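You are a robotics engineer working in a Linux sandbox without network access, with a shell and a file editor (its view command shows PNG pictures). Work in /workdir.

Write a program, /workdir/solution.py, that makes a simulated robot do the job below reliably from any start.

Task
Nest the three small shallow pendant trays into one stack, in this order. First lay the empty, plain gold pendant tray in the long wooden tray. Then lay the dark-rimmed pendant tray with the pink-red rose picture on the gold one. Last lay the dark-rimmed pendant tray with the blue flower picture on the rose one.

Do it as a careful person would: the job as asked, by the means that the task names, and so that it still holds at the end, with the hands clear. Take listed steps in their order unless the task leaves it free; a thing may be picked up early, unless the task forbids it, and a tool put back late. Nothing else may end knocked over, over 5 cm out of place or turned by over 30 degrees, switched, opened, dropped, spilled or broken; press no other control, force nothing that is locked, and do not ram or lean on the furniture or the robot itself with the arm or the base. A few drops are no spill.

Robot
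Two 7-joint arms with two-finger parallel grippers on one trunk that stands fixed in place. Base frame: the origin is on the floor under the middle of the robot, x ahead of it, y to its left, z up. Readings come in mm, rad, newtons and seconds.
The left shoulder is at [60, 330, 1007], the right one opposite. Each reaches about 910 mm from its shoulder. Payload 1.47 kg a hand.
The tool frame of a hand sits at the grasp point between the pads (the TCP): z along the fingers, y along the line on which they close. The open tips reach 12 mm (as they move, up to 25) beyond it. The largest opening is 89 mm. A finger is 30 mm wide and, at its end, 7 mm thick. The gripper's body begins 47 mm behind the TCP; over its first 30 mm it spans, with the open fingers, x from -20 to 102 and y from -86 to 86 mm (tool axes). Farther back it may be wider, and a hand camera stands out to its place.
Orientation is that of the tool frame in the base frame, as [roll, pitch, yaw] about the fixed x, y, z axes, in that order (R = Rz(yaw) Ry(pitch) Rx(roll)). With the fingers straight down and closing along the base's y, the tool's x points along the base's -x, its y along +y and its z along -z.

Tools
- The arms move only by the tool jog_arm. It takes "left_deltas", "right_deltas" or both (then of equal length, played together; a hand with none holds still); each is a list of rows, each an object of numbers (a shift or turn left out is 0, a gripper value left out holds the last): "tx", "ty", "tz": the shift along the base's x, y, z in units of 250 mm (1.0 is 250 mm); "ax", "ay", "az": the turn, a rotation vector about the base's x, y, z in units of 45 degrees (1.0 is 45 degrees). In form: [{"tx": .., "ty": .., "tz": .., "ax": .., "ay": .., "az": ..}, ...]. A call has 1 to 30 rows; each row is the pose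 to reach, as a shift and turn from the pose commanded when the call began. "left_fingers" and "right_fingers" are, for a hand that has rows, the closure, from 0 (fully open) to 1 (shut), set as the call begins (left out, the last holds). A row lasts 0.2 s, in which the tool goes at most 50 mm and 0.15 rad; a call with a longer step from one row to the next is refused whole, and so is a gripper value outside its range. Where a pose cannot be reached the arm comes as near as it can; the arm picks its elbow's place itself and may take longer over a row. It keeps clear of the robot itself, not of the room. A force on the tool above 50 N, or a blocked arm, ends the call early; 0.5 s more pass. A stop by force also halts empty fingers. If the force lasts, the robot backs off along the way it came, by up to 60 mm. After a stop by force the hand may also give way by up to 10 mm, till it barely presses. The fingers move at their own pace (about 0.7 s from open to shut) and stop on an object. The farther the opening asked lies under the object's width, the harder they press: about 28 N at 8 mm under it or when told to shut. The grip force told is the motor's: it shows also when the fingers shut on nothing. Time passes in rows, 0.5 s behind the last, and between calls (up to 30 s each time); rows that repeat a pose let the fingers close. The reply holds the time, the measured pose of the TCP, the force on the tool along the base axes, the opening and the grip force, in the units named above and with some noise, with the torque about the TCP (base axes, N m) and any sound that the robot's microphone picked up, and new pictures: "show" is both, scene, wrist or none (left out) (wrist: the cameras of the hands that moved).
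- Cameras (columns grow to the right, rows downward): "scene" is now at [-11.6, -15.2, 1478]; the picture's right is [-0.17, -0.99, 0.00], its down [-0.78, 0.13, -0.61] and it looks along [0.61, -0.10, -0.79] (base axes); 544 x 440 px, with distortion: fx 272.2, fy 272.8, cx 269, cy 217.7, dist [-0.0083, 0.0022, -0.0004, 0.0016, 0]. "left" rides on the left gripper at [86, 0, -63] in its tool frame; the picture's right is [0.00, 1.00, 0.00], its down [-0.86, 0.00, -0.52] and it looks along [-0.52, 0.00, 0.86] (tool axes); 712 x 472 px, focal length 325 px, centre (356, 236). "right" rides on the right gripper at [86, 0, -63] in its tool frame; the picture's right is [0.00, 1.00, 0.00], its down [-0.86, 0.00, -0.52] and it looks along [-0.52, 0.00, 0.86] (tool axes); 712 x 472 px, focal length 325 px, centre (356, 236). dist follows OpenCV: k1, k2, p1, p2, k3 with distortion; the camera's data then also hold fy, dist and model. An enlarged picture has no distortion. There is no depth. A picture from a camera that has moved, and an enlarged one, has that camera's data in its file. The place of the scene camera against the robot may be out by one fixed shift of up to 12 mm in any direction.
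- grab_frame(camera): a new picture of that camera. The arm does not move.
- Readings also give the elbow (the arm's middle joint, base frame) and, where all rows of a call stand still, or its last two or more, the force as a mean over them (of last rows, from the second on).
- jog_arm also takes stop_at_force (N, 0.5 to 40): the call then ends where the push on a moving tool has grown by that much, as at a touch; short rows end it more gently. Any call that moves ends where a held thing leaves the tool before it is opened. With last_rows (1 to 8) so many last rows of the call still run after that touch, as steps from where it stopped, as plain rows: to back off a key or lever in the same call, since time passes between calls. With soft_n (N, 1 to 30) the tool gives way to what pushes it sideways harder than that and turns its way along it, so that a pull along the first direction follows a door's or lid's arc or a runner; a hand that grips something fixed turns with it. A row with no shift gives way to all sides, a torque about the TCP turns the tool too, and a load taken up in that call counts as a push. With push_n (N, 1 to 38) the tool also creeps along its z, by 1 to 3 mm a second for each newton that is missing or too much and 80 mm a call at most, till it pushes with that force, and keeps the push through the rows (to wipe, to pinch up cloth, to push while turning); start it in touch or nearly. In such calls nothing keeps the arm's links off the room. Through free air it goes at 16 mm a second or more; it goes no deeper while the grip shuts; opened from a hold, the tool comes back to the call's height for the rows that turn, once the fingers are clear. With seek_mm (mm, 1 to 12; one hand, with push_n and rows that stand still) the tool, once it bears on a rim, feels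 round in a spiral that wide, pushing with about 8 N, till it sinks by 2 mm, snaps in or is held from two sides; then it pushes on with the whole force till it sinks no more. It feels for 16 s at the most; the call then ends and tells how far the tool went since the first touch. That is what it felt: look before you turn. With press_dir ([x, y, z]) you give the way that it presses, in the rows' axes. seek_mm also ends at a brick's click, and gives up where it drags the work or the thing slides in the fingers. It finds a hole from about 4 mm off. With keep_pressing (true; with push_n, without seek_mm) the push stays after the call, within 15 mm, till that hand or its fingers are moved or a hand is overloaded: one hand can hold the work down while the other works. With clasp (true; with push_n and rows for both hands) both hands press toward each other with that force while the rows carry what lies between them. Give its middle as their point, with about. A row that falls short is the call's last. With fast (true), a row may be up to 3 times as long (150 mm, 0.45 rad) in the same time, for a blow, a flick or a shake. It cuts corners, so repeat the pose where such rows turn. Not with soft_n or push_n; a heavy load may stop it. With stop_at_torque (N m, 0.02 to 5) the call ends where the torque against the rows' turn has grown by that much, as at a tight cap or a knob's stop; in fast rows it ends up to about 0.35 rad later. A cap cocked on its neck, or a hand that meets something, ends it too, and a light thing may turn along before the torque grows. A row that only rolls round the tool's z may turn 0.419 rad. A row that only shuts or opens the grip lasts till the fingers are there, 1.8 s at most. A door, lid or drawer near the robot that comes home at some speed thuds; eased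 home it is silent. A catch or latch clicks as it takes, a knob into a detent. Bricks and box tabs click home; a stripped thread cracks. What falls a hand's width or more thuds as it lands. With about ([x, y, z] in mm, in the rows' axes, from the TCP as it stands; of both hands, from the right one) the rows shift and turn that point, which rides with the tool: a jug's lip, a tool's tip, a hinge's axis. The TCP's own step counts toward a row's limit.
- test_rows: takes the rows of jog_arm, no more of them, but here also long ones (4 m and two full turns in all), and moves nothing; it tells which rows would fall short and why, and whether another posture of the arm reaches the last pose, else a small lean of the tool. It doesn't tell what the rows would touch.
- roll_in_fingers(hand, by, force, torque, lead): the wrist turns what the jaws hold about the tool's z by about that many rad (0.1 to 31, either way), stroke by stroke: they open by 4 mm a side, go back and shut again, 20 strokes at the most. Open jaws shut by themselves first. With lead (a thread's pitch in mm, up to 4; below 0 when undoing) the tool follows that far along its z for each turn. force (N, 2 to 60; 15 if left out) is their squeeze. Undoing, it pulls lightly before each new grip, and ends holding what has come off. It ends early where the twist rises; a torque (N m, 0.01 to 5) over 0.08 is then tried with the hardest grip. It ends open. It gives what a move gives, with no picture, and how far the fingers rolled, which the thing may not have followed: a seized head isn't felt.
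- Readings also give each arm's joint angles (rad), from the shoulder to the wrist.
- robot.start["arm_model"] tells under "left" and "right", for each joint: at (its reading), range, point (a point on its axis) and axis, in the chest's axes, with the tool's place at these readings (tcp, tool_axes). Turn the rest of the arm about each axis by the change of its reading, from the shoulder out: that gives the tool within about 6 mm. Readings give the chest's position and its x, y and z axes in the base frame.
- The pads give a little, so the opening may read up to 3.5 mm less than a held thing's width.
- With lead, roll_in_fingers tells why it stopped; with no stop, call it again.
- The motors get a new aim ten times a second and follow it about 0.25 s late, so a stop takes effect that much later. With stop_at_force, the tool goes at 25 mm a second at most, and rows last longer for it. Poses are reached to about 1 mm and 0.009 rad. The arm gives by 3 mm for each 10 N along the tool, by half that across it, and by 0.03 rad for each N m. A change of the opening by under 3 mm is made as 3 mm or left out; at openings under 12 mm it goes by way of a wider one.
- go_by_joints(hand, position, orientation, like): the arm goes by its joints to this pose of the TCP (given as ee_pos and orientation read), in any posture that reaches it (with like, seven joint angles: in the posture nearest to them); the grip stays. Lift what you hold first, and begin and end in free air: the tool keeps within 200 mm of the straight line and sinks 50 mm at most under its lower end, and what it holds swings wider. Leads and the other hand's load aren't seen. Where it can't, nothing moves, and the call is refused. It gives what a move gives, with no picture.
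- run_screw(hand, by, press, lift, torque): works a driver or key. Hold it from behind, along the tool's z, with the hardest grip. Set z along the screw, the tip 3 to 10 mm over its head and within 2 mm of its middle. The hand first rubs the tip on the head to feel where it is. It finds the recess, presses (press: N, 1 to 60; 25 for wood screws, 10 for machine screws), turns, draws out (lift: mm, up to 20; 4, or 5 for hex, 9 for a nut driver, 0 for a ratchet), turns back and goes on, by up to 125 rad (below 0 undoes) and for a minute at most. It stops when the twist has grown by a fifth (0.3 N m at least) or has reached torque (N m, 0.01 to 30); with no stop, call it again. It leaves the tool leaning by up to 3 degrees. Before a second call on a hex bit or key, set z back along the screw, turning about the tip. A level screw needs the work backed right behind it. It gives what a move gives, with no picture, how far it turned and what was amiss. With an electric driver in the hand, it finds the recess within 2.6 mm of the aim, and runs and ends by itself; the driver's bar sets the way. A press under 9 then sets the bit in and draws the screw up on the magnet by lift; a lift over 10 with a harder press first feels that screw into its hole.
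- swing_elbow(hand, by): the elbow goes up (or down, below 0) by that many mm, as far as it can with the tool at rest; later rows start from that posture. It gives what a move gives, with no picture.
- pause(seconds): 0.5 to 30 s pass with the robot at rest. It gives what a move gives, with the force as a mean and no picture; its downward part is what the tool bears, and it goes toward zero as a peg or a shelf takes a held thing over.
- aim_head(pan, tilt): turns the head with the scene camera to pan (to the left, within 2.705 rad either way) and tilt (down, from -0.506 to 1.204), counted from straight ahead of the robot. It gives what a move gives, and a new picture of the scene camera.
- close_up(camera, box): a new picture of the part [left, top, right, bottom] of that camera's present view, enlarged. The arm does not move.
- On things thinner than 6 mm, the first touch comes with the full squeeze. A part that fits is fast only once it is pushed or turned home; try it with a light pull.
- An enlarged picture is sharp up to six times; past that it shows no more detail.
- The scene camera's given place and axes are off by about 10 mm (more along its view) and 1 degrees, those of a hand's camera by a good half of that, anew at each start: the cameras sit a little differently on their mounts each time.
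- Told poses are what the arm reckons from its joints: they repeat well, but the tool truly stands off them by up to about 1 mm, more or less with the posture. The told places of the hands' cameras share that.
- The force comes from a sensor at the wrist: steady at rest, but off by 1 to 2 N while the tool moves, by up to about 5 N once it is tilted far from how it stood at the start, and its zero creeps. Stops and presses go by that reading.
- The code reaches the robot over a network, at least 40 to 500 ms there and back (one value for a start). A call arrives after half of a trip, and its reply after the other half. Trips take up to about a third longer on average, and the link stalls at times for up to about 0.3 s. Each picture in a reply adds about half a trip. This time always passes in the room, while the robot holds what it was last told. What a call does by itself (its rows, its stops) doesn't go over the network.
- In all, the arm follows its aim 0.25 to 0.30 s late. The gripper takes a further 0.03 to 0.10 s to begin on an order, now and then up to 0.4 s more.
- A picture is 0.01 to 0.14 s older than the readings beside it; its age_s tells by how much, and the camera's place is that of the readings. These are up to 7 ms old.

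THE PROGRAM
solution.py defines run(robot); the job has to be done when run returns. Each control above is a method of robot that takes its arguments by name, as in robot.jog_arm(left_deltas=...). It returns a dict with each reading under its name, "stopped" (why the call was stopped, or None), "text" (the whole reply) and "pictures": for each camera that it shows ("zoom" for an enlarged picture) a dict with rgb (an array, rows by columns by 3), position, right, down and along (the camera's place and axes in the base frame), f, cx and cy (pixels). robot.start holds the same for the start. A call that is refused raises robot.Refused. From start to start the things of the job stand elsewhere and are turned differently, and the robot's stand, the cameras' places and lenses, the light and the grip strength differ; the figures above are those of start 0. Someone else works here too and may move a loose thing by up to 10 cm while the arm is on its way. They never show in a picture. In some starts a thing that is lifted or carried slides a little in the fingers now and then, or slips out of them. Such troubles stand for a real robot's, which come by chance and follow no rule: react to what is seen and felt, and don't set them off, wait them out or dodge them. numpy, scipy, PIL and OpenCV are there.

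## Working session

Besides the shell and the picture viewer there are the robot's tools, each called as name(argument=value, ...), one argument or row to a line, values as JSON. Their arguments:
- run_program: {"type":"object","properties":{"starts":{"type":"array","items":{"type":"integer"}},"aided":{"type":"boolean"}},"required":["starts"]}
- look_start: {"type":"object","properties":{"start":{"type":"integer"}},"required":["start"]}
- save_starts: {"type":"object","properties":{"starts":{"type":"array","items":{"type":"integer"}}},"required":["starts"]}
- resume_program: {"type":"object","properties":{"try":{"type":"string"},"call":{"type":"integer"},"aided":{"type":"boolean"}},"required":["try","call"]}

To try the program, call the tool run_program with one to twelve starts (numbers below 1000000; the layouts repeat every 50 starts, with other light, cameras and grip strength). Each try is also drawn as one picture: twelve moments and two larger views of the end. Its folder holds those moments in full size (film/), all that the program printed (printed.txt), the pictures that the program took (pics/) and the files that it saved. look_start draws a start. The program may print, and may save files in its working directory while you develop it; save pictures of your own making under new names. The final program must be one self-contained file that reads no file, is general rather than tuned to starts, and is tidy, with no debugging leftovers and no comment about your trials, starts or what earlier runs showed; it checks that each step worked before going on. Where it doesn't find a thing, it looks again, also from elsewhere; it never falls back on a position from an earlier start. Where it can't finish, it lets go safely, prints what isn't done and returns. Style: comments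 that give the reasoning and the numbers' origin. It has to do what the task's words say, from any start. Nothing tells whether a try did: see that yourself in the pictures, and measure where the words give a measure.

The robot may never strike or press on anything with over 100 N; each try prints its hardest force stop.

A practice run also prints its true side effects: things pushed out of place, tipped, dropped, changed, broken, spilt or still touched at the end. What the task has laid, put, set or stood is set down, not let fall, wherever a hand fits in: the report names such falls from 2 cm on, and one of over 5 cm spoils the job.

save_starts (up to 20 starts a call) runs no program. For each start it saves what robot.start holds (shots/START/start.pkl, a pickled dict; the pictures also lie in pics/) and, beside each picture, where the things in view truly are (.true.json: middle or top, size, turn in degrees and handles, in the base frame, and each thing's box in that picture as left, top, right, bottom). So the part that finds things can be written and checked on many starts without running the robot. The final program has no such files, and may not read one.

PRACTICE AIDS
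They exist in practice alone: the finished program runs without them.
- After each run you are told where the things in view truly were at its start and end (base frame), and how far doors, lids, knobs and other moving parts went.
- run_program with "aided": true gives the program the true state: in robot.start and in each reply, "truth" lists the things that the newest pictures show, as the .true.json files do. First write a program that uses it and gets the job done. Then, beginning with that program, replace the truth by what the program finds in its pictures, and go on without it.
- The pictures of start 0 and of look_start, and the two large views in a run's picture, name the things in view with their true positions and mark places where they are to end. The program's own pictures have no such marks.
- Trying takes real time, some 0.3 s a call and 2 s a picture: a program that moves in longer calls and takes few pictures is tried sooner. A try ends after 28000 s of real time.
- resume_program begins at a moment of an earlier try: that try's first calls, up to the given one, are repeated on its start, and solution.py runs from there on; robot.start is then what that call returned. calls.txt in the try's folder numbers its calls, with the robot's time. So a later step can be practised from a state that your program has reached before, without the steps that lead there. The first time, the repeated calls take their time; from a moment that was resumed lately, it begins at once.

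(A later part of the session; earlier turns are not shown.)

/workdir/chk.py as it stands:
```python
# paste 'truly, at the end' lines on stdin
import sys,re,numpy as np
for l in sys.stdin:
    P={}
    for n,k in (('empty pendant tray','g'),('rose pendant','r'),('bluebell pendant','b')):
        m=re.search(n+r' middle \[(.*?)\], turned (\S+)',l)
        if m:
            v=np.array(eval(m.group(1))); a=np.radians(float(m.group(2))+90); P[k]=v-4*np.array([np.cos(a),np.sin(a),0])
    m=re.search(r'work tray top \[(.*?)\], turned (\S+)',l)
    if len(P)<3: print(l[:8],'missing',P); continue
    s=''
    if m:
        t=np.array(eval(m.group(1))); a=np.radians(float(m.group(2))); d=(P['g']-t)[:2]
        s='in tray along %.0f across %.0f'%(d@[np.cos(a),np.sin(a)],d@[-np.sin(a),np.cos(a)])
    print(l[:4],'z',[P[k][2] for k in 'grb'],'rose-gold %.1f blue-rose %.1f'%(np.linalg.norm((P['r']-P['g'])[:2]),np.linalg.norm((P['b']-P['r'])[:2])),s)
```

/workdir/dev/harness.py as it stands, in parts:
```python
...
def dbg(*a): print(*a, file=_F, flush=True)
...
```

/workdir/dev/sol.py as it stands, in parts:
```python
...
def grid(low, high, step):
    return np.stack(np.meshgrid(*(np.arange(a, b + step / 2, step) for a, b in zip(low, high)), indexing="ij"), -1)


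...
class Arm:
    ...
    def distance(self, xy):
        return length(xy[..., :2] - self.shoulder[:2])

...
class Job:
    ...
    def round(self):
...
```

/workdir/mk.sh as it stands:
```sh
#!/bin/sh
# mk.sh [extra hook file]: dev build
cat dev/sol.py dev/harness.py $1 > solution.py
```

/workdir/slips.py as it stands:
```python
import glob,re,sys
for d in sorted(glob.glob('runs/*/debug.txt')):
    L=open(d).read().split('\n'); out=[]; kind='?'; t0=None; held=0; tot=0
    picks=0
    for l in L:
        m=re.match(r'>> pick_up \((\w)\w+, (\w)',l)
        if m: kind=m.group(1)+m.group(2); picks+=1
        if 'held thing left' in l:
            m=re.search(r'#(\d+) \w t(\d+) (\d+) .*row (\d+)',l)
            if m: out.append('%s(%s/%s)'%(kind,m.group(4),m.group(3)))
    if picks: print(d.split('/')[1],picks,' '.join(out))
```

run_program(
  starts=[60,52,53,50,59,68,54,58,61,62,67,69],
  aided=true,
)

```text
start 60: the program ran to its end; ended at 224 s after 148 calls; force stops 0; side effects: none; picture: runs/022_start60/film.png
truly, at the start (base frame, mm): empty pendant tray middle [506.0, -107.0, 761.0], turned -71.0 degrees; work tray top [627.0, 158.0, 764.0], turned -73.0 degrees; rose pendant middle [611.0, 390.0, 761.0], turned -102.0 degrees; bluebell pendant middle [702.0, -241.0, 761.0], turned 109.0 degrees; wooden work tray middle [627.0, 158.0, 767.0], turned -73.0 degrees; punch lever middle [873.0, 435.0, 870.0], turned to -18.0 degrees (shut -18.0, open 8.0); punch drawer middle [832.0, 435.0, 770.0], slid to 0.0 (shut 0.0, open 135.0); punch ram middle [880.0, 435.0, 834.0], slid to -17.6 (shut -18.0, open 8.0); purple patterned card middle [795.0, 545.0, 760.0], turned -87.0 degrees; circle punch middle [860.0, 435.0, 810.0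], turned -90.0 degrees; ochre-inked charm middle [811.0, 97.0, 764.0], turned -52.0 degrees; finished flower charm middle [893.0, 171.0, 764.0], turned -62.0 degrees; twine loop middle [914.0, 198.0, 761.0]; twine loop middle [920.0, 196.0, 761.0]; twine knot middle [933.0, 218.0, 763.0], turned -90.0 degrees; plywood round middle [810.0, 640.0, 761.0], turned -50.0 degrees
truly, at the end (base frame, mm): empty pendant tray middle [628.0, 163.0, 765.0], turned -5.0 degrees; work tray top [627.0, 158.0, 764.0], turned -73.0 degrees; rose pendant middle [630.0, 155.0, 768.0], turned -155.0 degrees; bluebell pendant middle [630.0, 155.0, 771.0], turned -163.0 degrees; kraft price tag middle [752.0, 760.0, 760.0], turned -90.0 degrees; kraft price tag middle [755.0, 845.0, 760.0], turned -90.0 degrees; plywood round middle [810.0, 640.0, 761.0], turned -50.0 degrees; purple patterned card middle [795.0, 545.0, 760.0], turned -87.0 degrees
truly, parts that move: punch lever turns from -18 (shut) to 8 (open) degrees: -18 at the start, -18 to -18 on the way, -18 at the end; punch drawer slides from 0 (shut) to 135 (open) mm: 0 at the start, 0 to 0 on the way, 0 at the end; punch ram slides from -18 (shut) to 8 (open) mm: -17.6 at the start, -17.6 to -17.6 on the way, -17.6 at the end
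The three pendant trays are nested in the wooden tray.

start 52: the program ran to its end; ended at 253 s after 174 calls; force stops 0; side effects: none; picture: runs/022_start52/film.png
truly, at the start (base frame, mm): empty pendant tray middle [562.0, -82.0, 761.0], turned 167.0 degrees; work tray top [703.0, 70.0, 764.0], turned -100.0 degrees; rose pendant middle [766.0, 389.0, 761.0], turned 40.0 degrees; bluebell pendant middle [729.0, -193.0, 761.0], turned -53.0 degrees; wooden work tray middle [703.0, 70.0, 767.0], turned -100.0 degrees
truly, at the end (base frame, mm): empty pendant tray middle [707.0, 83.0, 765.0], turned -175.0 degrees; work tray top [703.0, 70.0, 764.0], turned -100.0 degrees; rose pendant middle [707.0, 91.0, 768.0], turned -10.0 degrees; bluebell pendant middle [709.0, 89.0, 771.0], turned -32.0 degrees; kraft price tag middle [802.0, 760.0, 760.0], turned -90.0 degrees
truly, parts that move: punch drawer slides from 0 (shut) to 135 (open) mm: 0 at the start, 0 to 0 on the way, 0 at the end; punch lever turns from -18 (shut) to 8 (open) degrees: -18 at the start, -18 to -18 on the way, -18 at the end; punch ram slides from -18 (shut) to 8 (open) mm: -17.6 at the start, -17.6 to -17.6 on the way, -17.6 at the end
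Looking again: the blue flower pendant is not in the fingers
The three pendant trays are nested in the wooden tray.

start 53: the program ran to its end; ended at 277 s after 170 calls; force stops 0; side effects: none; picture: runs/022_start53/film.png
truly, at the start (base frame, mm): empty pendant tray middle [740.0, -309.0, 761.0], turned -172.0 degrees; work tray top [680.0, -72.0, 764.0], turned -84.0 degrees; rose pendant middle [716.0, 113.0, 761.0], turned 93.0 degrees; bluebell pendant middle [538.0, -422.0, 761.0], turned -72.0 degrees; wooden work tray middle [680.0, -72.0, 767.0], turned -84.0 degrees
truly, at the end (base frame, mm): empty pendant tray middle [680.0, -75.0, 765.0], turned -172.0 degrees; work tray top [680.0, -72.0, 764.0], turned -84.0 degrees; rose pendant middle [678.0, -66.0, 768.0], turned 23.0 degrees; bluebell pendant middle [681.0, -67.0, 771.0], turned -16.0 degrees; kraft price tag middle [802.0, 710.0, 760.0], turned -90.0 degrees
truly, parts that move: heat tool switch slides from 0 (shut) to 10 (open) mm: 0 at the start, 0 to 0 on the way, 0 at the end; punch lever turns from -18 (shut) to 8 (open) degrees: -18 at the start, -18 to -18 on the way, -18 at the end; punch drawer slides from 0 (shut) to 135 (open) mm: 0 at the start, 0 to 0 on the way, 0 at the end; punch ram slides from -18 (shut) to 8 (open) mm: -17.6 at the start, -17.6 to -17.6 on the way, -17.6 at the end
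Looking again: the blue flower pendant is not in the fingers
The three pendant trays are nested in the wooden tray.

start 50: the program ran to its end; ended at 179 s after 153 calls; force stops 0; side effects: none; picture: runs/022_start50/film.png
truly, at the start (base frame, mm): empty pendant tray middle [608.0, -322.0, 761.0], turned 146.0 degrees; work tray top [633.0, 7.0, 764.0], turned 138.0 degrees; rose pendant middle [774.0, 250.0, 761.0], turned -66.0 degrees; bluebell pendant middle [711.0, -235.0, 761.0], turned -145.0 degrees; wooden work tray middle [633.0, 7.0, 767.0], turned 138.0 degrees
truly, at the end (base frame, mm): empty pendant tray middle [638.0, 4.0, 765.0], turned -133.0 degrees; work tray top [633.0, 7.0, 764.0], turned 138.0 degrees; rose pendant middle [632.0, 10.0, 768.0], turned 30.0 degrees; bluebell pendant middle [639.0, 4.0, 771.0], turned -124.0 degrees; kraft price tag middle [802.0, 710.0, 760.0], turned -90.0 degrees
truly, parts that move: punch lever turns from -18 (shut) to 8 (open) degrees: -18 at the start, -18 to -18 on the way, -18 at the end; punch drawer slides from 0 (shut) to 135 (open) mm: 0 at the start, 0 to 0 on the way, 0 at the end; punch ram slides from -18 (shut) to 8 (open) mm: -17.6 at the start, -17.6 to -17.6 on the way, -17.6 at the end
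Looking again: the gold pendant is not in the fingers
The three pendant trays are nested in the wooden tray.

start 59: the program ran to its end; ended at 167 s after 141 calls; force stops 0; side effects: none; picture: runs/022_start59/film.png
truly, at the start (base frame, mm): empty pendant tray middle [685.0, -313.0, 761.0], turned 154.0 degrees; work tray top [576.0, 27.0, 764.0], turned 97.0 degrees; rose pendant middle [593.0, 379.0, 761.0], turned -6.0 degrees; bluebell pendant middle [615.0, -237.0, 761.0], turned -102.0 degrees; wooden work tray middle [576.0, 27.0, 767.0], turned 97.0 degrees; ochre-inked charm middle [811.0, 47.0, 764.0], turned -52.0 degrees; punch drawer middle [832.0, 385.0, 770.0], slid to 0.0 (shut 0.0, open 135.0)
truly, at the end (base frame, mm): empty pendant tray middle [571.0, -31.0, 765.0], turned -166.0 degrees; work tray top [576.0, 27.0, 764.0], turned 97.0 degrees; rose pendant middle [571.0, -23.0, 768.0], turned -16.0 degrees; bluebell pendant middle [572.0, -31.0, 771.0], turned -141.0 degrees; kraft price tag middle [752.0, 710.0, 760.0], turned -90.0 degrees; kraft price tag middle [755.0, 795.0, 760.0], turned -90.0 degrees; heat tool switch middle [830.0, -555.0, 814.0], slid to 0.0 (shut 0.0, open 10.0); plywood round middle [810.0, 590.0, 761.0], turned -50.0 degrees
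truly, parts that move: punch drawer slides from 0 (shut) to 135 (open) mm: 0 at the start, 0 to 0 on the way, 0 at the end; heat tool switch slides from 0 (shut) to 10 (open) mm: 0 at the start, 0 to 0 on the way, 0 at the end; punch lever turns from -18 (shut) to 8 (open) degrees: -18 at the start, -18 to -18 on the way, -18 at the end; punch ram slides from -18 (shut) to 8 (open) mm: -17.6 at the start, -17.6 to -17.6 on the way, -17.6 at the end
Looking again: the gold pendant is not where it was seen
The three pendant trays are nested in the wooden tray.

start 68: the program ran to its end; ended at 199 s after 130 calls; force stops 0; side effects: none; picture: runs/022_start68/film.png
truly, at the start (base frame, mm): empty pendant tray middle [632.0, -333.0, 761.0], turned -171.0 degrees; work tray top [605.0, -28.0, 764.0], turned 19.0 degrees; rose pendant middle [710.0, 282.0, 761.0], turned -87.0 degrees; bluebell pendant middle [708.0, -298.0, 761.0], turned 16.0 degrees; wooden work tray middle [605.0, -28.0, 767.0], turned 19.0 degrees; ochre-inked charm middle [811.0, 47.0, 764.0], turned -52.0 degrees; flat glue brush middle [808.0, -285.0, 764.0], turned 73.0 degrees
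truly, at the end (base frame, mm): empty pendant tray middle [602.0, -32.0, 765.0], turned 148.0 degrees; work tray top [605.0, -28.0, 764.0], turned 19.0 degrees; rose pendant middle [608.0, -28.0, 768.0], turned -91.0 degrees; bluebell pendant middle [601.0, -30.0, 771.0], turned 108.0 degrees; kraft price tag middle [752.0, 710.0, 760.0], turned -90.0 degrees; kraft price tag middle [755.0, 795.0, 760.0], turned -90.0 degrees; heat tool switch middle [830.0, -555.0, 814.0], slid to 0.0 (shut 0.0, open 10.0); plywood round middle [810.0, 590.0, 761.0], turned -50.0 degrees
truly, parts that move: heat tool switch slides from 0 (shut) to 10 (open) mm: 0 at the start, 0 to 0 on the way, 0 at the end; punch lever turns from -18 (shut) to 8 (open) degrees: -18 at the start, -18 to -18 on the way, -18 at the end; punch drawer slides from 0 (shut) to 135 (open) mm: 0 at the start, 0 to 0 on the way, 0 at the end; punch ram slides from -18 (shut) to 8 (open) mm: -17.6 at the start, -17.6 to -17.6 on the way, -17.6 at the end
The three pendant trays are nested in the wooden tray.

start 54: the program ran to its end; ended at 312 s after 213 calls; force stops 0; side effects: none; picture: runs/022_start54/film.png
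truly, at the start (base frame, mm): empty pendant tray middle [599.0, -156.0, 761.0], turned 95.0 degrees; work tray top [669.0, 77.0, 764.0], turned -83.0 degrees; rose pendant middle [671.0, 490.0, 761.0], turned 97.0 degrees; bluebell pendant middle [524.0, -68.0, 761.0], turned 63.0 degrees; flat glue brush middle [808.0, -235.0, 764.0], turned 73.0 degrees; navy backing disc middle [812.0, -41.0, 761.0], turned -90.0 degrees; wooden work tray middle [669.0, 77.0, 767.0], turned -83.0 degrees; felt-faced presser middle [880.0, -285.0, 792.0], turned -90.0 degrees; lid middle [925.0, -205.0, 830.0], turned -90.0 degrees; decoupage glue jar middle [925.0, -205.0, 796.0], turned -90.0 degrees; ink-stained scrap paper middle [853.0, 15.0, 760.0], its own corners [[780.0, 98.0, 760.0], [779.0, -68.0, 763.0], [925.0, -69.0, 760.0], [926.0, 97.0, 763.0]], 100% lying open; ochre-inked charm middle [811.0, 97.0, 764.0], turned -52.0 degrees; heat tool switch middle [830.0, -505.0, 814.0], slid to 0.0 (shut 0.0, open 10.0); craft heat tool middle [830.0, -481.0, 786.0], turned -90.0 degrees
truly, at the end (base frame, mm): empty pendant tray middle [668.0, 72.0, 765.0], turned 177.0 degrees; work tray top [669.0, 77.0, 764.0], turned -83.0 degrees; rose pendant middle [667.0, 81.0, 768.0], turned 29.0 degrees; bluebell pendant middle [669.0, 72.0, 771.0], turned -174.0 degrees; kraft price tag middle [752.0, 760.0, 760.0], turned -90.0 degrees; kraft price tag middle [755.0, 845.0, 760.0], turned -90.0 degrees; plywood round middle [810.0, 640.0, 761.0], turned -50.0 degrees; purple patterned card middle [795.0, 545.0, 760.0], turned -87.0 degrees
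truly, parts that move: heat tool switch slides from 0 (shut) to 10 (open) mm: 0 at the start, 0 to 0 on the way, 0 at the end; punch drawer slides from 0 (shut) to 135 (open) mm: 0 at the start, 0 to 0 on the way, 0 at the end; punch ram slides from -18 (shut) to 8 (open) mm: -17.6 at the start, -17.6 to -17.6 on the way, -17.6 at the end; punch lever turns from -18 (shut) to 8 (open) degrees: -18 at the start, -18 to -18 on the way, -18 at the end; ink pad lid turns from 180 (shut) to 0 (open) degrees: -0 at the start, -0 to -0 on the way, -0 at the end
Looking again: the gold pendant is not in the fingers
Looking again: the rose pendant is not in the fingers
Looking again: the blue flower pendant is not in the fingers
Looking again: the blue flower pendant is not in the fingers
The three pendant trays are nested in the wooden tray.

start 58: the program ran to its end; ended at 425 s after 317 calls; force stops 0; side effects: none; picture: runs/022_start58/film.png
truly, at the start (base frame, mm): empty pendant tray middle [652.0, -338.0, 761.0], turned -49.0 degrees; work tray top [600.0, -29.0, 764.0], turned -4.0 degrees; rose pendant middle [560.0, 308.0, 761.0], turned 109.0 degrees; bluebell pendant middle [569.0, -232.0, 761.0], turned 104.0 degrees; wooden work tray middle [600.0, -29.0, 767.0], turned -4.0 degrees; heat tool switch middle [830.0, -555.0, 814.0], slid to 0.0 (shut 0.0, open 10.0)
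truly, at the end (base frame, mm): empty pendant tray middle [598.0, -25.0, 765.0], turned 67.0 degrees; work tray top [600.0, -28.0, 764.0], turned -3.0 degrees; rose pendant middle [607.0, -26.0, 768.0], turned -82.0 degrees; bluebell pendant middle [607.0, -28.0, 771.0], turned -113.0 degrees; kraft price tag middle [752.0, 710.0, 760.0], turned -90.0 degrees; kraft price tag middle [755.0, 795.0, 760.0], turned -90.0 degrees; heat tool switch middle [830.0, -555.0, 814.0], slid to 0.0 (shut 0.0, open 10.0); plywood round middle [810.0, 590.0, 761.0], turned -50.0 degrees
truly, parts that move: heat tool switch slides from 0 (shut) to 10 (open) mm: 0 at the start, 0 to 0 on the way, 0 at the end; punch drawer slides from 0 (shut) to 135 (open) mm: 0 at the start, 0 to 0 on the way, 0 at the end; punch lever turns from -18 (shut) to 8 (open) degrees: -18 at the start, -18 to -18 on the way, -18 at the end; punch ram slides from -18 (shut) to 8 (open) mm: -17.6 at the start, -17.6 to -17.6 on the way, -17.6 at the end
Looking again: the gold pendant is not in the fingers
Looking again: the gold pendant is not in the fingers
Looking again: the gold pendant is not where it was seen
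Looking again: the gold pendant is not in the fingers
Looking again: the rose pendant is not in the fingers
Looking again: the rose pendant is not in the fingers
Looking again: the fingers did not come down beside the pendant
Looking again: the rose pendant is not in the fingers
Looking again: the blue flower pendant is not in the fingers
The three pendant trays are nested in the wooden tray.

start 61: the program ran to its end; ended at 217 s after 130 calls; force stops 0; side effects: none; picture: runs/022_start61/film.png
truly, at the start (base frame, mm): empty pendant tray middle [517.0, 11.0, 761.0], turned -115.0 degrees; work tray top [594.0, 178.0, 764.0], turned -169.0 degrees; rose pendant middle [688.0, 323.0, 761.0], turned -142.0 degrees; bluebell pendant middle [561.0, -208.0, 761.0], turned 108.0 degrees; wooden work tray middle [594.0, 178.0, 767.0], turned -169.0 degrees; flat glue brush middle [808.0, -285.0, 764.0], turned 73.0 degrees; navy backing disc middle [812.0, -91.0, 761.0], turned -90.0 degrees; felt-faced presser middle [880.0, -335.0, 792.0], turned -90.0 degrees; lid middle [925.0, -255.0, 830.0], turned -90.0 degrees; ink-stained scrap paper middle [853.0, -35.0, 760.0], its own corners [[780.0, 48.0, 760.0], [779.0, -118.0, 763.0], [925.0, -119.0, 760.0], [926.0, 47.0, 763.0]], 100% lying open; decoupage glue jar middle [925.0, -255.0, 796.0], turned -90.0 degrees; ochre-inked charm middle [811.0, 47.0, 764.0], turned -52.0 degrees; punch lever middle [873.0, 385.0, 870.0], turned to -18.0 degrees (shut -18.0, open 8.0); punch drawer middle [832.0, 385.0, 770.0], slid to 0.0 (shut 0.0, open 135.0); heat tool switch middle [830.0, -555.0, 814.0], slid to 0.0 (shut 0.0, open 10.0)
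truly, at the end (base frame, mm): empty pendant tray middle [551.0, 168.0, 765.0], turned -99.0 degrees; work tray top [594.0, 178.0, 764.0], turned -169.0 degrees; rose pendant middle [542.0, 168.0, 768.0], turned 105.0 degrees; bluebell pendant middle [550.0, 169.0, 771.0], turned -104.0 degrees; kraft price tag middle [752.0, 710.0, 760.0], turned -90.0 degrees; kraft price tag middle [755.0, 795.0, 760.0], turned -90.0 degrees; heat tool switch middle [830.0, -555.0, 814.0], slid to 0.0 (shut 0.0, open 10.0); plywood round middle [810.0, 590.0, 761.0], turned -50.0 degrees
truly, parts that move: punch lever turns from -18 (shut) to 8 (open) degrees: -18 at the start, -18 to -18 on the way, -18 at the end; punch drawer slides from 0 (shut) to 135 (open) mm: 0 at the start, 0 to 0 on the way, 0 at the end; heat tool switch slides from 0 (shut) to 10 (open) mm: 0 at the start, 0 to 0 on the way, 0 at the end; punch ram slides from -18 (shut) to 8 (open) mm: -17.6 at the start, -17.6 to -17.6 on the way, -17.6 at the end
The three pendant trays are nested in the wooden tray.

start 62: the program ran to its end; ended at 300 s after 169 calls; force stops 0; side effects: none; picture: runs/022_start62/film.png
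truly, at the start (base frame, mm): empty pendant tray middle [528.0, -93.0, 761.0], turned -124.0 degrees; work tray top [638.0, 153.0, 764.0], turned -86.0 degrees; rose pendant middle [558.0, 414.0, 761.0], turned 47.0 degrees; bluebell pendant middle [522.0, -433.0, 761.0], turned -143.0 degrees; wooden work tray middle [638.0, 153.0, 767.0], turned -86.0 degrees; flat glue brush middle [808.0, -335.0, 764.0], turned 73.0 degrees; navy backing disc middle [812.0, -141.0, 761.0], turned -90.0 degrees; ochre-inked charm middle [811.0, -3.0, 764.0], turned -52.0 degrees
truly, at the end (base frame, mm): empty pendant tray middle [640.0, 157.0, 765.0], turned -19.0 degrees; work tray top [638.0, 153.0, 764.0], turned -86.0 degrees; rose pendant middle [639.0, 157.0, 768.0], turned 0.0 degrees; bluebell pendant middle [640.0, 157.0, 771.0], turned -3.0 degrees; kraft price tag middle [752.0, 660.0, 760.0], turned -90.0 degrees; kraft price tag middle [755.0, 745.0, 760.0], turned -90.0 degrees; heat tool switch middle [830.0, -605.0, 814.0], slid to 0.0 (shut 0.0, open 10.0)
truly, parts that move: heat tool switch slides from 0 (shut) to 10 (open) mm: 0 at the start, 0 to 0 on the way, 0 at the end; punch lever turns from -18 (shut) to 8 (open) degrees: -18 at the start, -18 to -18 on the way, -18 at the end; punch drawer slides from 0 (shut) to 135 (open) mm: 0 at the start, 0 to 0 on the way, 0 at the end; punch ram slides from -18 (shut) to 8 (open) mm: -17.6 at the start, -17.6 to -17.6 on the way, -17.6 at the end
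Looking again: the blue flower pendant is not in the fingers
The three pendant trays are nested in the wooden tray.

start 67: the program ran to its end; ended at 260 s after 173 calls; force stops 0; side effects: none; picture: runs/022_start67/film.png
truly, at the start (base frame, mm): empty pendant tray middle [656.0, -163.0, 761.0], turned 148.0 degrees; work tray top [633.0, 43.0, 764.0], turned -74.0 degrees; rose pendant middle [492.0, 425.0, 761.0], turned 55.0 degrees; bluebell pendant middle [619.0, -344.0, 761.0], turned -124.0 degrees; wooden work tray middle [633.0, 43.0, 767.0], turned -74.0 degrees
truly, at the end (base frame, mm): empty pendant tray middle [635.0, 41.0, 765.0], turned 178.0 degrees; work tray top [637.0, 45.0, 764.0], turned -72.0 degrees; rose pendant middle [635.0, 50.0, 768.0], turned 13.0 degrees; bluebell pendant middle [637.0, 42.0, 771.0], turned -160.0 degrees; kraft price tag middle [752.0, 710.0, 760.0], turned -90.0 degrees; kraft price tag middle [755.0, 795.0, 760.0], turned -90.0 degrees; heat tool switch middle [830.0, -555.0, 814.0], slid to 0.0 (shut 0.0, open 10.0); plywood round middle [810.0, 590.0, 761.0], turned -50.0 degrees
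truly, parts that move: heat tool switch slides from 0 (shut) to 10 (open) mm: 0 at the start, 0 to 0 on the way, 0 at the end; punch drawer slides from 0 (shut) to 135 (open) mm: 0 at the start, 0 to 0 on the way, 0 at the end; punch lever turns from -18 (shut) to 8 (open) degrees: -18 at the start, -18 to -18 on the way, -18 at the end; punch ram slides from -18 (shut) to 8 (open) mm: -17.6 at the start, -17.6 to -17.6 on the way, -17.6 at the end
Looking again: the rose pendant is not in the fingers
The three pendant trays are nested in the wooden tray.

start 69: the program ran to its end; ended at 221 s after 168 calls; force stops 0; side effects: none; picture: runs/022_start69/film.png
truly, at the start (base frame, mm): empty pendant tray middle [701.0, -248.0, 761.0], turned -76.0 degrees; work tray top [651.0, 120.0, 764.0], turned 71.0 degrees; bluebell pendant middle [601.0, -153.0, 761.0], turned 123.0 degrees; wooden work tray middle [651.0, 120.0, 767.0], turned 71.0 degrees; flat glue brush middle [858.0, -235.0, 764.0], turned 73.0 degrees; felt-faced presser middle [930.0, -285.0, 792.0], turned -90.0 degrees; navy backing disc middle [862.0, -41.0, 761.0], turned -90.0 degrees; lid middle [975.0, -205.0, 830.0], turned -90.0 degrees; craft heat tool middle [880.0, -481.0, 786.0], turned -90.0 degrees; decoupage glue jar middle [975.0, -205.0, 796.0], turned -90.0 degrees; ochre-inked charm middle [861.0, 97.0, 764.0], turned -52.0 degrees
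truly, at the end (base frame, mm): empty pendant tray middle [634.0, 71.0, 765.0], turned -42.0 degrees; work tray top [651.0, 120.0, 764.0], turned 71.0 degrees; rose pendant middle [629.0, 64.0, 768.0], turned 156.0 degrees; bluebell pendant middle [631.0, 63.0, 771.0], turned 165.0 degrees; kraft price tag middle [802.0, 760.0, 760.0], turned -90.0 degrees
truly, parts that move: punch drawer slides from 0 (shut) to 135 (open) mm: 0 at the start, 0 to 0 on the way, 0 at the end; punch lever turns from -18 (shut) to 8 (open) degrees: -18 at the start, -18 to -18 on the way, -18 at the end; punch ram slides from -18 (shut) to 8 (open) mm: -17.6 at the start, -17.6 to -17.6 on the way, -17.6 at the end
Looking again: the gold pendant is not in the fingers
Looking again: the rose pendant is not in the fingers
The three pendant trays are nested in the wooden tray.
```

```bash
cd /workdir && python chk.py <<'E'
60 empty pendant tray middle [628.0, 163.0, 765.0], turned -5.0 degrees; work tray top [627.0, 158.0, 764.0], turned -73.0 degrees; rose pendant middle [630.0, 155.0, 768.0], turned -155.0 degrees; bluebell pendant middle [630.0, 155.0, 771.0], turned -163.0 degrees
52 empty pendant tray middle [707.0, 83.0, 765.0], turned -175.0 degrees; work tray top [703.0, 70.0, 764.0], turned -100.0 degrees; rose pendant middle [707.0, 91.0, 768.0], turned -10.0 degrees; bluebell pendant middle [709.0, 89.0, 771.0], turned -32.0 degrees
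53 empty pendant tray middle [680.0, -75.0, 765.0], turned -172.0 degrees; work tray top [680.0, -72.0, 764.0], turned -84.0 degrees; rose pendant middle [678.0, -66.0, 768.0], turned 23.0 degrees; bluebell pendant middle [681.0, -67.0, 771.0], turned -16.0 degrees
50 empty pendant tray middle [638.0, 4.0, 765.0], turned -133.0 degrees; work tray top [633.0, 7.0, 764.0], turned 138.0 degrees; rose pendant middle [632.0, 10.0, 768.0], turned 30.0 degrees; bluebell pendant middle [639.0, 4.0, 771.0], turned -124.0 degrees
59 empty pendant tray middle [571.0, -31.0, 765.0], turned -166.0 degrees; work tray top [576.0, 27.0, 764.0], turned 97.0 degrees; rose pendant middle [571.0, -23.0, 768.0], turned -16.0 degrees; bluebell pendant middle [572.0, -31.0, 771.0], turned -141.0 degrees
68 empty pendant tray middle [602.0, -32.0, 765.0], turned 148.0 degrees; work tray top [605.0, -28.0, 764.0], turned 19.0 degrees; rose pendant middle [608.0, -28.0, 768.0], turned -91.0 degrees; bluebell pendant middle [601.0, -30.0, 771.0], turned 108.0 degrees
54 empty pendant tray middle [668.0, 72.0, 765.0], turned 177.0 degrees; work tray top [669.0, 77.0, 764.0], turned -83.0 degrees; rose pendant middle [667.0, 81.0, 768.0], turned 29.0 degrees; bluebell pendant middle [669.0, 72.0, 771.0], turned -174.0 degrees
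58 empty pendant tray middle [598.0, -25.0, 765.0], turned 67.0 degrees; work tray top [600.0, -28.0, 764.0], turned -3.0 degrees; rose pendant middle [607.0, -26.0, 768.0], turned -82.0 degrees; bluebell pendant middle [607.0, -28.0, 771.0], turned -113.0 degrees
61 empty pendant tray middle [551.0, 168.0, 765.0], turned -99.0 degrees; work tray top [594.0, 178.0, 764.0], turned -169.0 degrees; rose pendant middle [542.0, 168.0, 768.0], turned 105.0 degrees; bluebell pendant middle [550.0, 169.0, 771.0], turned -104.0 degrees
62 empty pendant tray middle [640.0, 157.0, 765.0], turned -19.0 degrees; work tray top [638.0, 153.0, 764.0], turned -86.0 degrees; rose pendant middle [639.0, 157.0, 768.0], turned 0.0 degrees; bluebell pendant middle [640.0, 157.0, 771.0], turned -3.0 degrees
67 empty pendant tray middle [635.0, 41.0, 765.0], turned 178.0 degrees; work tray top [637.0, 45.0, 764.0], turned -72.0 degrees; rose pendant middle [635.0, 50.0, 768.0], turned 13.0 degrees; bluebell pendant middle [637.0, 42.0, 771.0], turned -160.0 degrees
69 empty pendant tray middle [634.0, 71.0, 765.0], turned -42.0 degrees; work tray top [651.0, 120.0, 764.0], turned 71.0 degrees; rose pendant middle [629.0, 64.0, 768.0], turned 156.0 degrees; bluebell pendant middle [631.0, 63.0, 771.0], turned 165.0 degrees
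E
python b2.py 022_start58 022_start54 022_start67 022_start69; python slips.py | tail -12
```

```text
60 e z [np.float64(765.0), np.float64(768.0), np.float64(771.0)] rose-gold 0.8 blue-rose 0.6 in tray along -1 across 1
52 e z [np.float64(765.0), np.float64(768.0), np.float64(771.0)] rose-gold 0.4 blue-rose 1.6 in tray along -17 across 1
53 e z [np.float64(765.0), np.float64(768.0), np.float64(771.0)] rose-gold 1.4 blue-rose 1.2 in tray along -1 across -0
50 e z [np.float64(765.0), np.float64(768.0), np.float64(771.0)] rose-gold 1.1 blue-rose 1.7 in tray along -2 across -1
59 e z [np.float64(765.0), np.float64(768.0), np.float64(771.0)] rose-gold 0.3 blue-rose 1.1 in tray along -53 across 13
68 e z [np.float64(765.0), np.float64(768.0), np.float64(771.0)] rose-gold 0.7 blue-rose 1.2 in tray along -1 across -0
54 e z [np.float64(765.0), np.float64(768.0), np.float64(771.0)] rose-gold 1.7 blue-rose 1.6 in tray along 1 across -1
58 e z [np.float64(765.0), np.float64(768.0), np.float64(771.0)] rose-gold 1.4 blue-rose 0.3 in tray along 2 across 2
61 e z [np.float64(765.0), np.float64(768.0), np.float64(771.0)] rose-gold 1.3 blue-rose 1.0 in tray along 48 across 0
62 e z [np.float64(765.0), np.float64(768.0), np.float64(771.0)] rose-gold 0.4 blue-rose 0.8 in tray along -0 across 1
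67 e z [np.float64(765.0), np.float64(768.0), np.float64(771.0)] rose-gold 1.3 blue-rose 0.4 in tray along -1 across -2
69 e z [np.float64(765.0), np.float64(768.0), np.float64(771.0)] rose-gold 0.8 blue-rose 1.6 in tray along -56 across 2
===== 022_start58
 surve
 calib#25 r e 650,-340 t0 z763 e41 T600,-29,-4 pick_0 td0.3 lay low600,-28 !gold is not in fingers
#42 r e 632,-230 t0 z763 e90 T600,-29,-4 pick_0 td0.4 lay low601,-28 !gold is not in fingers
#57 r e 627,-199 t2 z763 e98 T600,-29,-4 pick_0 !gold is not where it was see
#69 r e 700,-198 t0 z763 e98 T600,-29,-4 pick_0 td0.2 !gold is not in fingers
#83 r e 701,-198 t0 z763 e99 T600,-29,-4 pick_0 td0.0 lay low601,-28 td-0.2
#101 r e 602,-27 t1 z767 e157 T600,-29,-4 laid=True
 calib#125 l r 565,309 t0 z763 e199 T600,-29,-4 pick_0 td0.1 lay !rose is not in fingers
#143 l r 576,261 t0 z763 e195 T600,-29,-4 pick_0 td0.2 lay low604,-27 !rose is not in fingers
#162 l r 622,-23 t8 z774 e164 T600,-29,-4 pick_0 low645,65 td2.0
#179 l r 635,60 t0 z763 e167 T600,-28,-3 pick_0 td6.4 !fingers did not come down be
#190 l r 635,60 t0 z763 e167 T600,-28,-3 pick_0 td0.4 lay !rose is not in fingers
#206 l r 612,35 t7 z784 e128 T600,-28,-3 nudge
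#218 l r 611,43 t0 z763 e136 T600,-28,-3 slide >603,71 td-0.7
#232 l r 603,74 t0 z763 e136 T600,-28,-3 pick_0 td0.3 lay low603,-27 td0.2
#255 l r 604,-26 t0 z770 e8 T600,-28,-3 laid=True
#270 r b 574,-230 t0 z763 e194 T600,-28,-3 pick_0 td0.2 lay !blue flower is not in finger
#285 r b 570,-153 t0 z763 e257 T600,-28,-3 pick_0 td0.0 lay low603,-26 td-0.6
#307 r b 604,-25 t0 z773 e337 T600,-28,-3 laid=True
===== 022_start54
 surve
 calib#23 r e 601,-157 t0 z763 e185 T669,77,-83 pick_0 td0.0 low550,-160 td-0.1
 calib#58 l e 549,-158 t1 z763 e187 T669,77,-83 pick_0 td-0.1 lay low668,77 !gold is not in fingers
#73 l e 579,-87 t0 z763 e211 T669,77,-83 pick_0 td0.0 lay low668,77 td-0.2
#91 l e 666,76 t1 z767 e267 T669,77,-83 laid=True
#102 l r 674,491 t0 z763 e187 T669,77,-83 pick_0 td-0.1 lay !rose is not in fingers
#121 l r 676,427 t0 z763 e177 T669,77,-83 pick_0 td-0.2 lay low668,78 td-0.5
#143 l r 668,78 t0 z770 e119 T669,77,-83 oh1.8 laid=True
#151 l b 527,-69 t0 z763 e153 T669,77,-83 pick_0 td-0.5 !blue flower is not in finger
#166 l b 528,-63 t0 z763 e149 T669,77,-83 pick_0 td-0.1 lay !blue flower is not in finger
#181 l b 570,-7 t0 z763 e181 T669,77,-83 pick_0 td0.0 lay low668,75 td-0.6
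#203 l b 667,77 t0 z773 e276 T669,77,-83 laid=True
===== 022_start67
 surve
 calib#24 r e 657,-160 t0 z763 e238 T633,43,-74 pick_0 td0.1 lay low632,42 td-0.2
#42 r e 631,41 t1 z767 e266 T633,43,-74 laid=True
 calib#65 l r 494,422 t0 z763 e145 T633,43,-74 pick_0 td0.2 lay low631,43 !rose is not in fingers
#85 l r 640,28 t9 z774 e109 T633,43,-74 pick_0 low655,-25 td-0.3
#105 l r 649,-15 t0 z767 e107 T633,43,-74 pick_0 td0.0 lay low635,44 td-0.4
#127 l r 634,45 t0 z770 e103 T637,45,-72 laid=True
#139 r b 615,-343 t0 z763 e326 T637,45,-72 pick_0 td0.2 lay low636,46 td-0.2
#162 r b 635,44 t0 z773 e290 T637,45,-72 laid=True
===== 022_start69
 surve
 calib#22 r e 698,-248 t1 z763 e14 T651,120,71 pick_0 td0.2 !gold is not in fingers
#39 r e 748,-187 t0 z763 e15 T651,120,71 pick_0 td0.2 lay low632,69 td0.1
 calib#74 l e 631,68 t0 z767 e48 T651,120,71 laid=True
#82 l r 734,426 t0 z763 e222 T651,120,71 pick_0 td0.1 lay !rose is not in fingers
#100 l r 703,312 t0 z763 e229 T651,120,71 pick_0 td-0.2 lay low631,69 td-0.5
#122 l r 632,68 t0 z770 e246 T651,120,71 laid=True
#133 r b 604,-150 t0 z763 e213 T651,120,71 pick_0 td0.2 lay low631,69 td-0.3
#158 l b 633,67 t0 z773 e255 T651,120,71 laid=True
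022_start50 4 
022_start52 5 rb(7/7)
022_start53 5 rb(4/18)
022_start54 8 lg(7/15) lr(5/19) lb(3/3) lb(8/18)
022_start58 13 rg(10/21) rg(4/11) rg(3/3) lr(5/14) lr(3/3) lr(8/19) rb(10/22)
022_start59 3 
022_start60 4 
022_start61 3 
022_start62 5 lb(3/3)
022_start67 5 lr(3/3)
022_start68 3 
022_start69 5 lr(7/13)
```

```bash
cd /workdir && awk '/#179 /,/#202 /' runs/022_start58/debug.txt | sed 's/ q \[[^]]*\]//' | cut -c1-220; echo; awk '/#48 /,/#60 /' runs/021_start14/debug.txt | sed 's/ q \[[^]]*\]//' | cut -c1-220
```

```text
      #179 l t222 3 [646.5  64.3 891. ] F [-0.1, 0.3, -0.4] gap 88.8 
     measure (view, rose, Disc([633.2  58.4 764. ] tilt 0.0 eye None)) -> Disc([635.   60.2 763. ] tilt 0.4 eye 168.0) #181
   locate  -> (left, Disc([635.   60.2 763. ] tilt 0.4 eye 168.0)) obst ([603.  -27.8], [829.  -53.8]) TRUE empt [601.7 -27.6] z767 t0 e157; tray [600.0, -28.0, 764.0] -3.0; rose [633.9  60.1] z763 t0 e167; blue [ 572.9 
>> measure_tray (left)
      #182 l t224 4 [551.2 -39.  959.3] F [0.0, 0.0, -0.7] gap 88.8 
   measure_tray  -> None Tray([600. -28.] 176.2) TRUE empt [601.7 -27.6] z767 t0 e157; tray [600.0, -28.0, 764.0] -3.0; rose [633.9  60.1] z763 t0 e167; blue [ 572.9 -231. ] z763 t0 e194
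     plan_grip (left, Disc([635.   60.2 763. ] tilt 0.4 eye 168.0), False, 2) -> ([635.   60.2], 20.0, 45.0, 760.0) 
>> pick_up (left, rose, Disc([635.   60.2 763. ] tilt 0.4 eye 168.0), ([635.   60.2], 20.0, 45.0, 760.0), 0)
      #184 l t227 6 [634.   58.7 890.4] F [-0.3, -0.5, -0.1] gap 88.8 
      #185 l t228 3 [636.6  61.  800.5] F [0.3, 0.0, 0.3] gap 45.3 
     measure (view, rose, Disc([635.   60.2 763. ] tilt 0.4 eye 168.0)) -> Disc([635.   60.  763.5] tilt 0.3 eye 168.0) #187
      #188 l t232 8 [633.8  59.9 764.9] F [0.2, 0.4, 0.1] gap 45.3 stopped in row 8 (left hand): the force on the tool changed by as much as was as
     touch_down ([635.   60.  758.5]) -> 6.4 
!! pick_up Mishap('the fingers did not come down beside the pendant')
>> locate (rose)
      #189 l t233 3 [633.9  60.7 800. ] F [0.0, 0.1, -0.7] gap 45.3 
      #190 l t234 3 [635.6  60.2 889.7] F [0.3, 0.1, -0.6] gap 88.8 
     measure (view, rose, Disc([633.   58.2 764. ] tilt 0.0 eye None)) -> Disc([635.2  60.2 762.5] tilt 0.4 eye 168.0) #192
   locate  -> (left, Disc([635.2  60.2 762.5] tilt 0.4 eye 168.0)) obst ([603.2 -27.8], [829.2 -53.8]) TRUE empt [601.7 -27.6] z767 t0 e157; tray [600.0, -28.0, 764.0] -3.0; rose [633.9  60.1] z763 t0 e167; blue [ 572.9 
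>> measure_tray (left)
      #193 l t237 3 [552.2 -15.4 959.8] F [-0.2, 0.2, -0.5] gap 88.8 
   measure_tray  -> None Tray([600. -28.] 176.2) TRUE empt [601.7 -27.6] z767 t0 e157; tray [600.0, -28.0, 764.0] -3.0; rose [633.9  60.1] z763 t0 e167; blue [ 572.9 -231. ] z763 t0 e194
     plan_grip (left, Disc([635.2  60.2 762.5] tilt 0.4 eye 168.0), False, 5) -> ([631.3  64.8], 335.0, 45.0, 760.0) 
>> pick_up (left, rose, Disc([635.2  60.2 762.5] tilt 0.4 eye 168.0), ([631.3  64.8], 335.0, 45.0, 760.0), 0)
      #195 l t244 24 [590.5  23.1 925.7] F [0.0, 0.1, -0.2] gap 88.8 
      #196 l t249 24 [631.9  65.3 889.7] F [0.0, -0.1, -0.6] gap 88.8 
      #197 l t251 2 [630.5  65.  799.7] F [0.0, 0.2, -0.5] gap 45.3 
     measure (view, rose, Disc([635.2  60.2 762.5] tilt 0.4 eye 168.0)) -> Disc([634.7  59.8 763.4] tilt 0.2 eye 164.0) #199
      #200 l t254 8 [631.1  64.4 764.7] F [0.0, 0.1, -0.5] gap 45.3 
      #201 l t255 10 [631.   64.4 758.9] F [0.6, 0.0, 0.2] gap 45.3 stopped in row 6 (left hand): the force on the tool changed by as much as was as
     touch_down ([630.9  64.4 758.5]) -> 0.4 
      #202 l t257 1 [631.   63.9 760.2] F [-0.5, -0.8, 2.1] gap 31.5 

      #48 l t54 3 [648.2 146.  889.7] F [-0.2, 0.2, 0.0] gap 88.8 
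     measure (view, rose, Disc([643. 177. 764.] tilt 0.0 eye None)) -> Disc([644.9 177.  762.8] tilt 0.2 eye 100.0) #50
   locate  -> (left, Disc([644.9 177.  762.8] tilt 0.2 eye 100.0)) obst ([728.9 153. ]) TRUE empt [726.9 151. ] z767 t0 e272; tray [739.0, 61.0, 764.0] -87.0; rose [644.3 176. ] z763 t0 e95; blue [ 604.3 -198.8] z763 t0 
>> measure_tray (left)
      #51 l t57 3 [667.6  42.5 960.5] F [-0.3, 0.2, 0.2] gap 88.8 
   measure_tray  -> None Tray([741.  62.] 92.8) TRUE empt [726.9 151. ] z767 t0 e272; tray [739.0, 61.0, 764.0] -87.0; rose [644.3 176. ] z763 t0 e95; blue [ 604.3 -198.8] z763 t0 e109
     plan_grip (left, Disc([644.9 177.  762.8] tilt 0.2 eye 100.0), False, 2) -> ([644.9 177. ], 285.0, 45.0, 760.0) 
>> pick_up (left, rose, Disc([644.9 177.  762.8] tilt 0.2 eye 100.0), ([644.9 177. ], 285.0, 45.0, 760.0), 0)
      #53 l t65 30 [644.6 176.1 889.8] F [0.0, -0.1, 0.2] gap 88.8 
      #54 l t66 2 [645.3 176.7 800.6] F [0.1, 0.1, 0.8] gap 44.8 
     measure (view, rose, Disc([644.9 177.  762.8] tilt 0.2 eye 100.0)) -> Disc([645.9 176.2 763.3] tilt 0.3 eye 96.0) #56
      #57 l t68 8 [645.5 176.5 765. ] F [-1.0, -0.2, 2.2] gap 44.8 
      #58 l t70 10 [645.4 176.5 765. ] F [0.2, 0.0, 0.7] gap 45.2 stopped in row 2 (left hand): the force on the tool changed by as much as was as
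     touch_down ([645.9 176.2 758.5]) -> 6.5 
!! pick_up Mishap('the fingers did not come down beside the pendant')
>> locate (rose)
      #59 l t71 3 [644.4 176.8 799.7] F [0.0, 0.0, 0.1] gap 44.8 
      #60 l t72 3 [645.7 176.6 890.7] F [-0.3, 0.0, -0.1] gap 88.8 
```

```bash
cd /workdir && cat > dev/hook_lean.py <<'E'

# ---- dev hook: a goal beyond upright reach
def _far_goal(self):
    offsets = grid((-90, -10), (90, 10), 5).reshape(-1, 2)
    spots = self.tray.middle + offsets @ self.tray.axes
    nearer = np.min([arm.distance(spots) for arm in self.arms], 0)
    self.pin = spots[np.argmin(np.abs(nearer - FAR) + np.abs(offsets) @ [0.01, 0.05])], self.tray
    dbg('FARGOAL', self.pin[0].round(), nearer.max())
Job.choose_goal = _far_goal
FAR = 750
E
./mk.sh dev/hook_lean.py
```

```text
(no output)
```

run_program(
  starts=[64,65,63,66],
  aided=true,
)

```text
start 64: the program ran to its end; ended at 626 s after 465 calls; force stops 0; side effects: none; picture: runs/023_start64/film.png
truly, at the start (base frame, mm): empty pendant tray middle [606.0, -24.0, 761.0], turned 140.0 degrees; work tray top [739.0, 61.0, 764.0], turned -87.0 degrees; rose pendant middle [644.0, 180.0, 761.0], turned 5.0 degrees; bluebell pendant middle [603.0, -195.0, 761.0], turned 19.0 degrees; wooden work tray middle [739.0, 61.0, 767.0], turned -87.0 degrees
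truly, at the end (base frame, mm): empty pendant tray middle [746.0, 13.0, 765.0], turned -176.0 degrees; work tray top [740.0, 61.0, 764.0], turned -87.0 degrees; rose pendant middle [753.0, 42.0, 767.0], turned -178.0 degrees; bluebell pendant middle [771.0, 57.0, 768.0], turned 123.0 degrees
truly, parts that move: punch drawer slides from 0 (shut) to 135 (open) mm: 0 at the start, 0 to 0 on the way, 0 at the end; punch lever turns from -18 (shut) to 8 (open) degrees: -18 at the start, -18 to -18 on the way, -18 at the end; punch ram slides from -18 (shut) to 8 (open) mm: -17.6 at the start, -17.6 to -17.6 on the way, -17.6 at the end
Looking again: the gold pendant is not in the fingers
Looking again: the fingers did not come down beside the pendant
Looking again: the blue flower pendant is not in the fingers
Looking again: the blue flower pendant is not in the fingers
Looking again: stopped in row 12 (left hand): the force on the tool changed by as much as was asked; the commanded pose now lies on the row's line, as far along as the tool got
Not finished, as the blue flower pendant cannot be got from where it lies. Still to be laid: blue flower.

start 65: the program ran to its end; ended at 316 s after 192 calls; force stops 0; side effects: none; picture: runs/023_start65/film.png
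truly, at the start (base frame, mm): empty pendant tray middle [797.0, -180.0, 761.0], turned 104.0 degrees; work tray top [705.0, -25.0, 764.0], turned -25.0 degrees; rose pendant middle [799.0, 308.0, 761.0], turned -56.0 degrees; bluebell pendant middle [825.0, -287.0, 761.0], turned 23.0 degrees; wooden work tray middle [705.0, -25.0, 767.0], turned -25.0 degrees; flat glue brush middle [908.0, -235.0, 764.0], turned 73.0 degrees
truly, at the end (base frame, mm): empty pendant tray middle [755.0, -49.0, 765.0], turned -136.0 degrees; work tray top [705.0, -26.0, 764.0], turned -25.0 degrees; rose pendant middle [750.0, -45.0, 768.0], turned 62.0 degrees; bluebell pendant middle [757.0, -50.0, 771.0], turned -124.0 degrees
truly, parts that move: heat tool switch slides from 0 (shut) to 10 (open) mm: 0 at the start, 0 to 0 on the way, 0 at the end; punch lever turns from -18 (shut) to 8 (open) degrees: -18 at the start, -18 to -18 on the way, -18 at the end; punch drawer slides from 0 (shut) to 135 (open) mm: 0 at the start, 0 to 0 on the way, 0 at the end; punch ram slides from -18 (shut) to 8 (open) mm: -17.6 at the start, -17.6 to -17.6 on the way, -17.6 at the end
The three pendant trays are nested in the wooden tray.

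start 63: the program ran to its end; ended at 409 s after 259 calls; force stops 0; side effects: none; picture: runs/023_start63/film.png
truly, at the start (base frame, mm): empty pendant tray middle [624.0, -234.0, 761.0], turned 9.0 degrees; work tray top [671.0, -98.0, 764.0], turned -12.0 degrees; rose pendant middle [820.0, 143.0, 761.0], turned -129.0 degrees; bluebell pendant middle [643.0, -458.0, 761.0], turned 164.0 degrees; wooden work tray middle [671.0, -98.0, 767.0], turned -12.0 degrees
truly, at the end (base frame, mm): empty pendant tray middle [754.0, -105.0, 765.0], turned 80.0 degrees; work tray top [668.0, -98.0, 764.0], turned -12.0 degrees; rose pendant middle [761.0, -109.0, 768.0], turned -137.0 degrees; bluebell pendant middle [755.0, -106.0, 771.0], turned 69.0 degrees
truly, parts that move: punch lever turns from -18 (shut) to 8 (open) degrees: -18 at the start, -18 to -18 on the way, -18 at the end; punch drawer slides from 0 (shut) to 135 (open) mm: 0 at the start, 0 to 0 on the way, 0 at the end; punch ram slides from -18 (shut) to 8 (open) mm: -17.6 at the start, -17.6 to -17.6 on the way, -17.6 at the end
Looking again: the gold pendant is not in the fingers
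Looking again: the rose pendant is not in the fingers
Looking again: the rose pendant is not in the fingers
Looking again: the blue flower pendant is not in the fingers
The three pendant trays are nested in the wooden tray.

start 66: the program ran to its end; ended at 199 s after 160 calls; force stops 0; side effects: none; picture: runs/023_start66/film.png
truly, at the start (base frame, mm): empty pendant tray middle [703.0, -303.0, 761.0], turned 104.0 degrees; work tray top [685.0, -21.0, 764.0], turned 131.0 degrees; rose pendant middle [672.0, 391.0, 761.0], turned -14.0 degrees; bluebell pendant middle [789.0, -187.0, 761.0], turned 133.0 degrees; wooden work tray middle [685.0, -21.0, 767.0], turned 131.0 degrees
truly, at the end (base frame, mm): empty pendant tray middle [754.0, -86.0, 765.0], turned -163.0 degrees; work tray top [686.0, -22.0, 764.0], turned 131.0 degrees; rose pendant middle [751.0, -80.0, 768.0], turned 36.0 degrees; bluebell pendant middle [755.0, -87.0, 771.0], turned -148.0 degrees
truly, parts that move: punch drawer slides from 0 (shut) to 135 (open) mm: 0 at the start, 0 to 0 on the way, 0 at the end; punch lever turns from -18 (shut) to 8 (open) degrees: -18 at the start, -18 to -18 on the way, -18 at the end; punch ram slides from -18 (shut) to 8 (open) mm: -17.6 at the start, -17.6 to -17.6 on the way, -17.6 at the end
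The three pendant trays are nested in the wooden tray.
```

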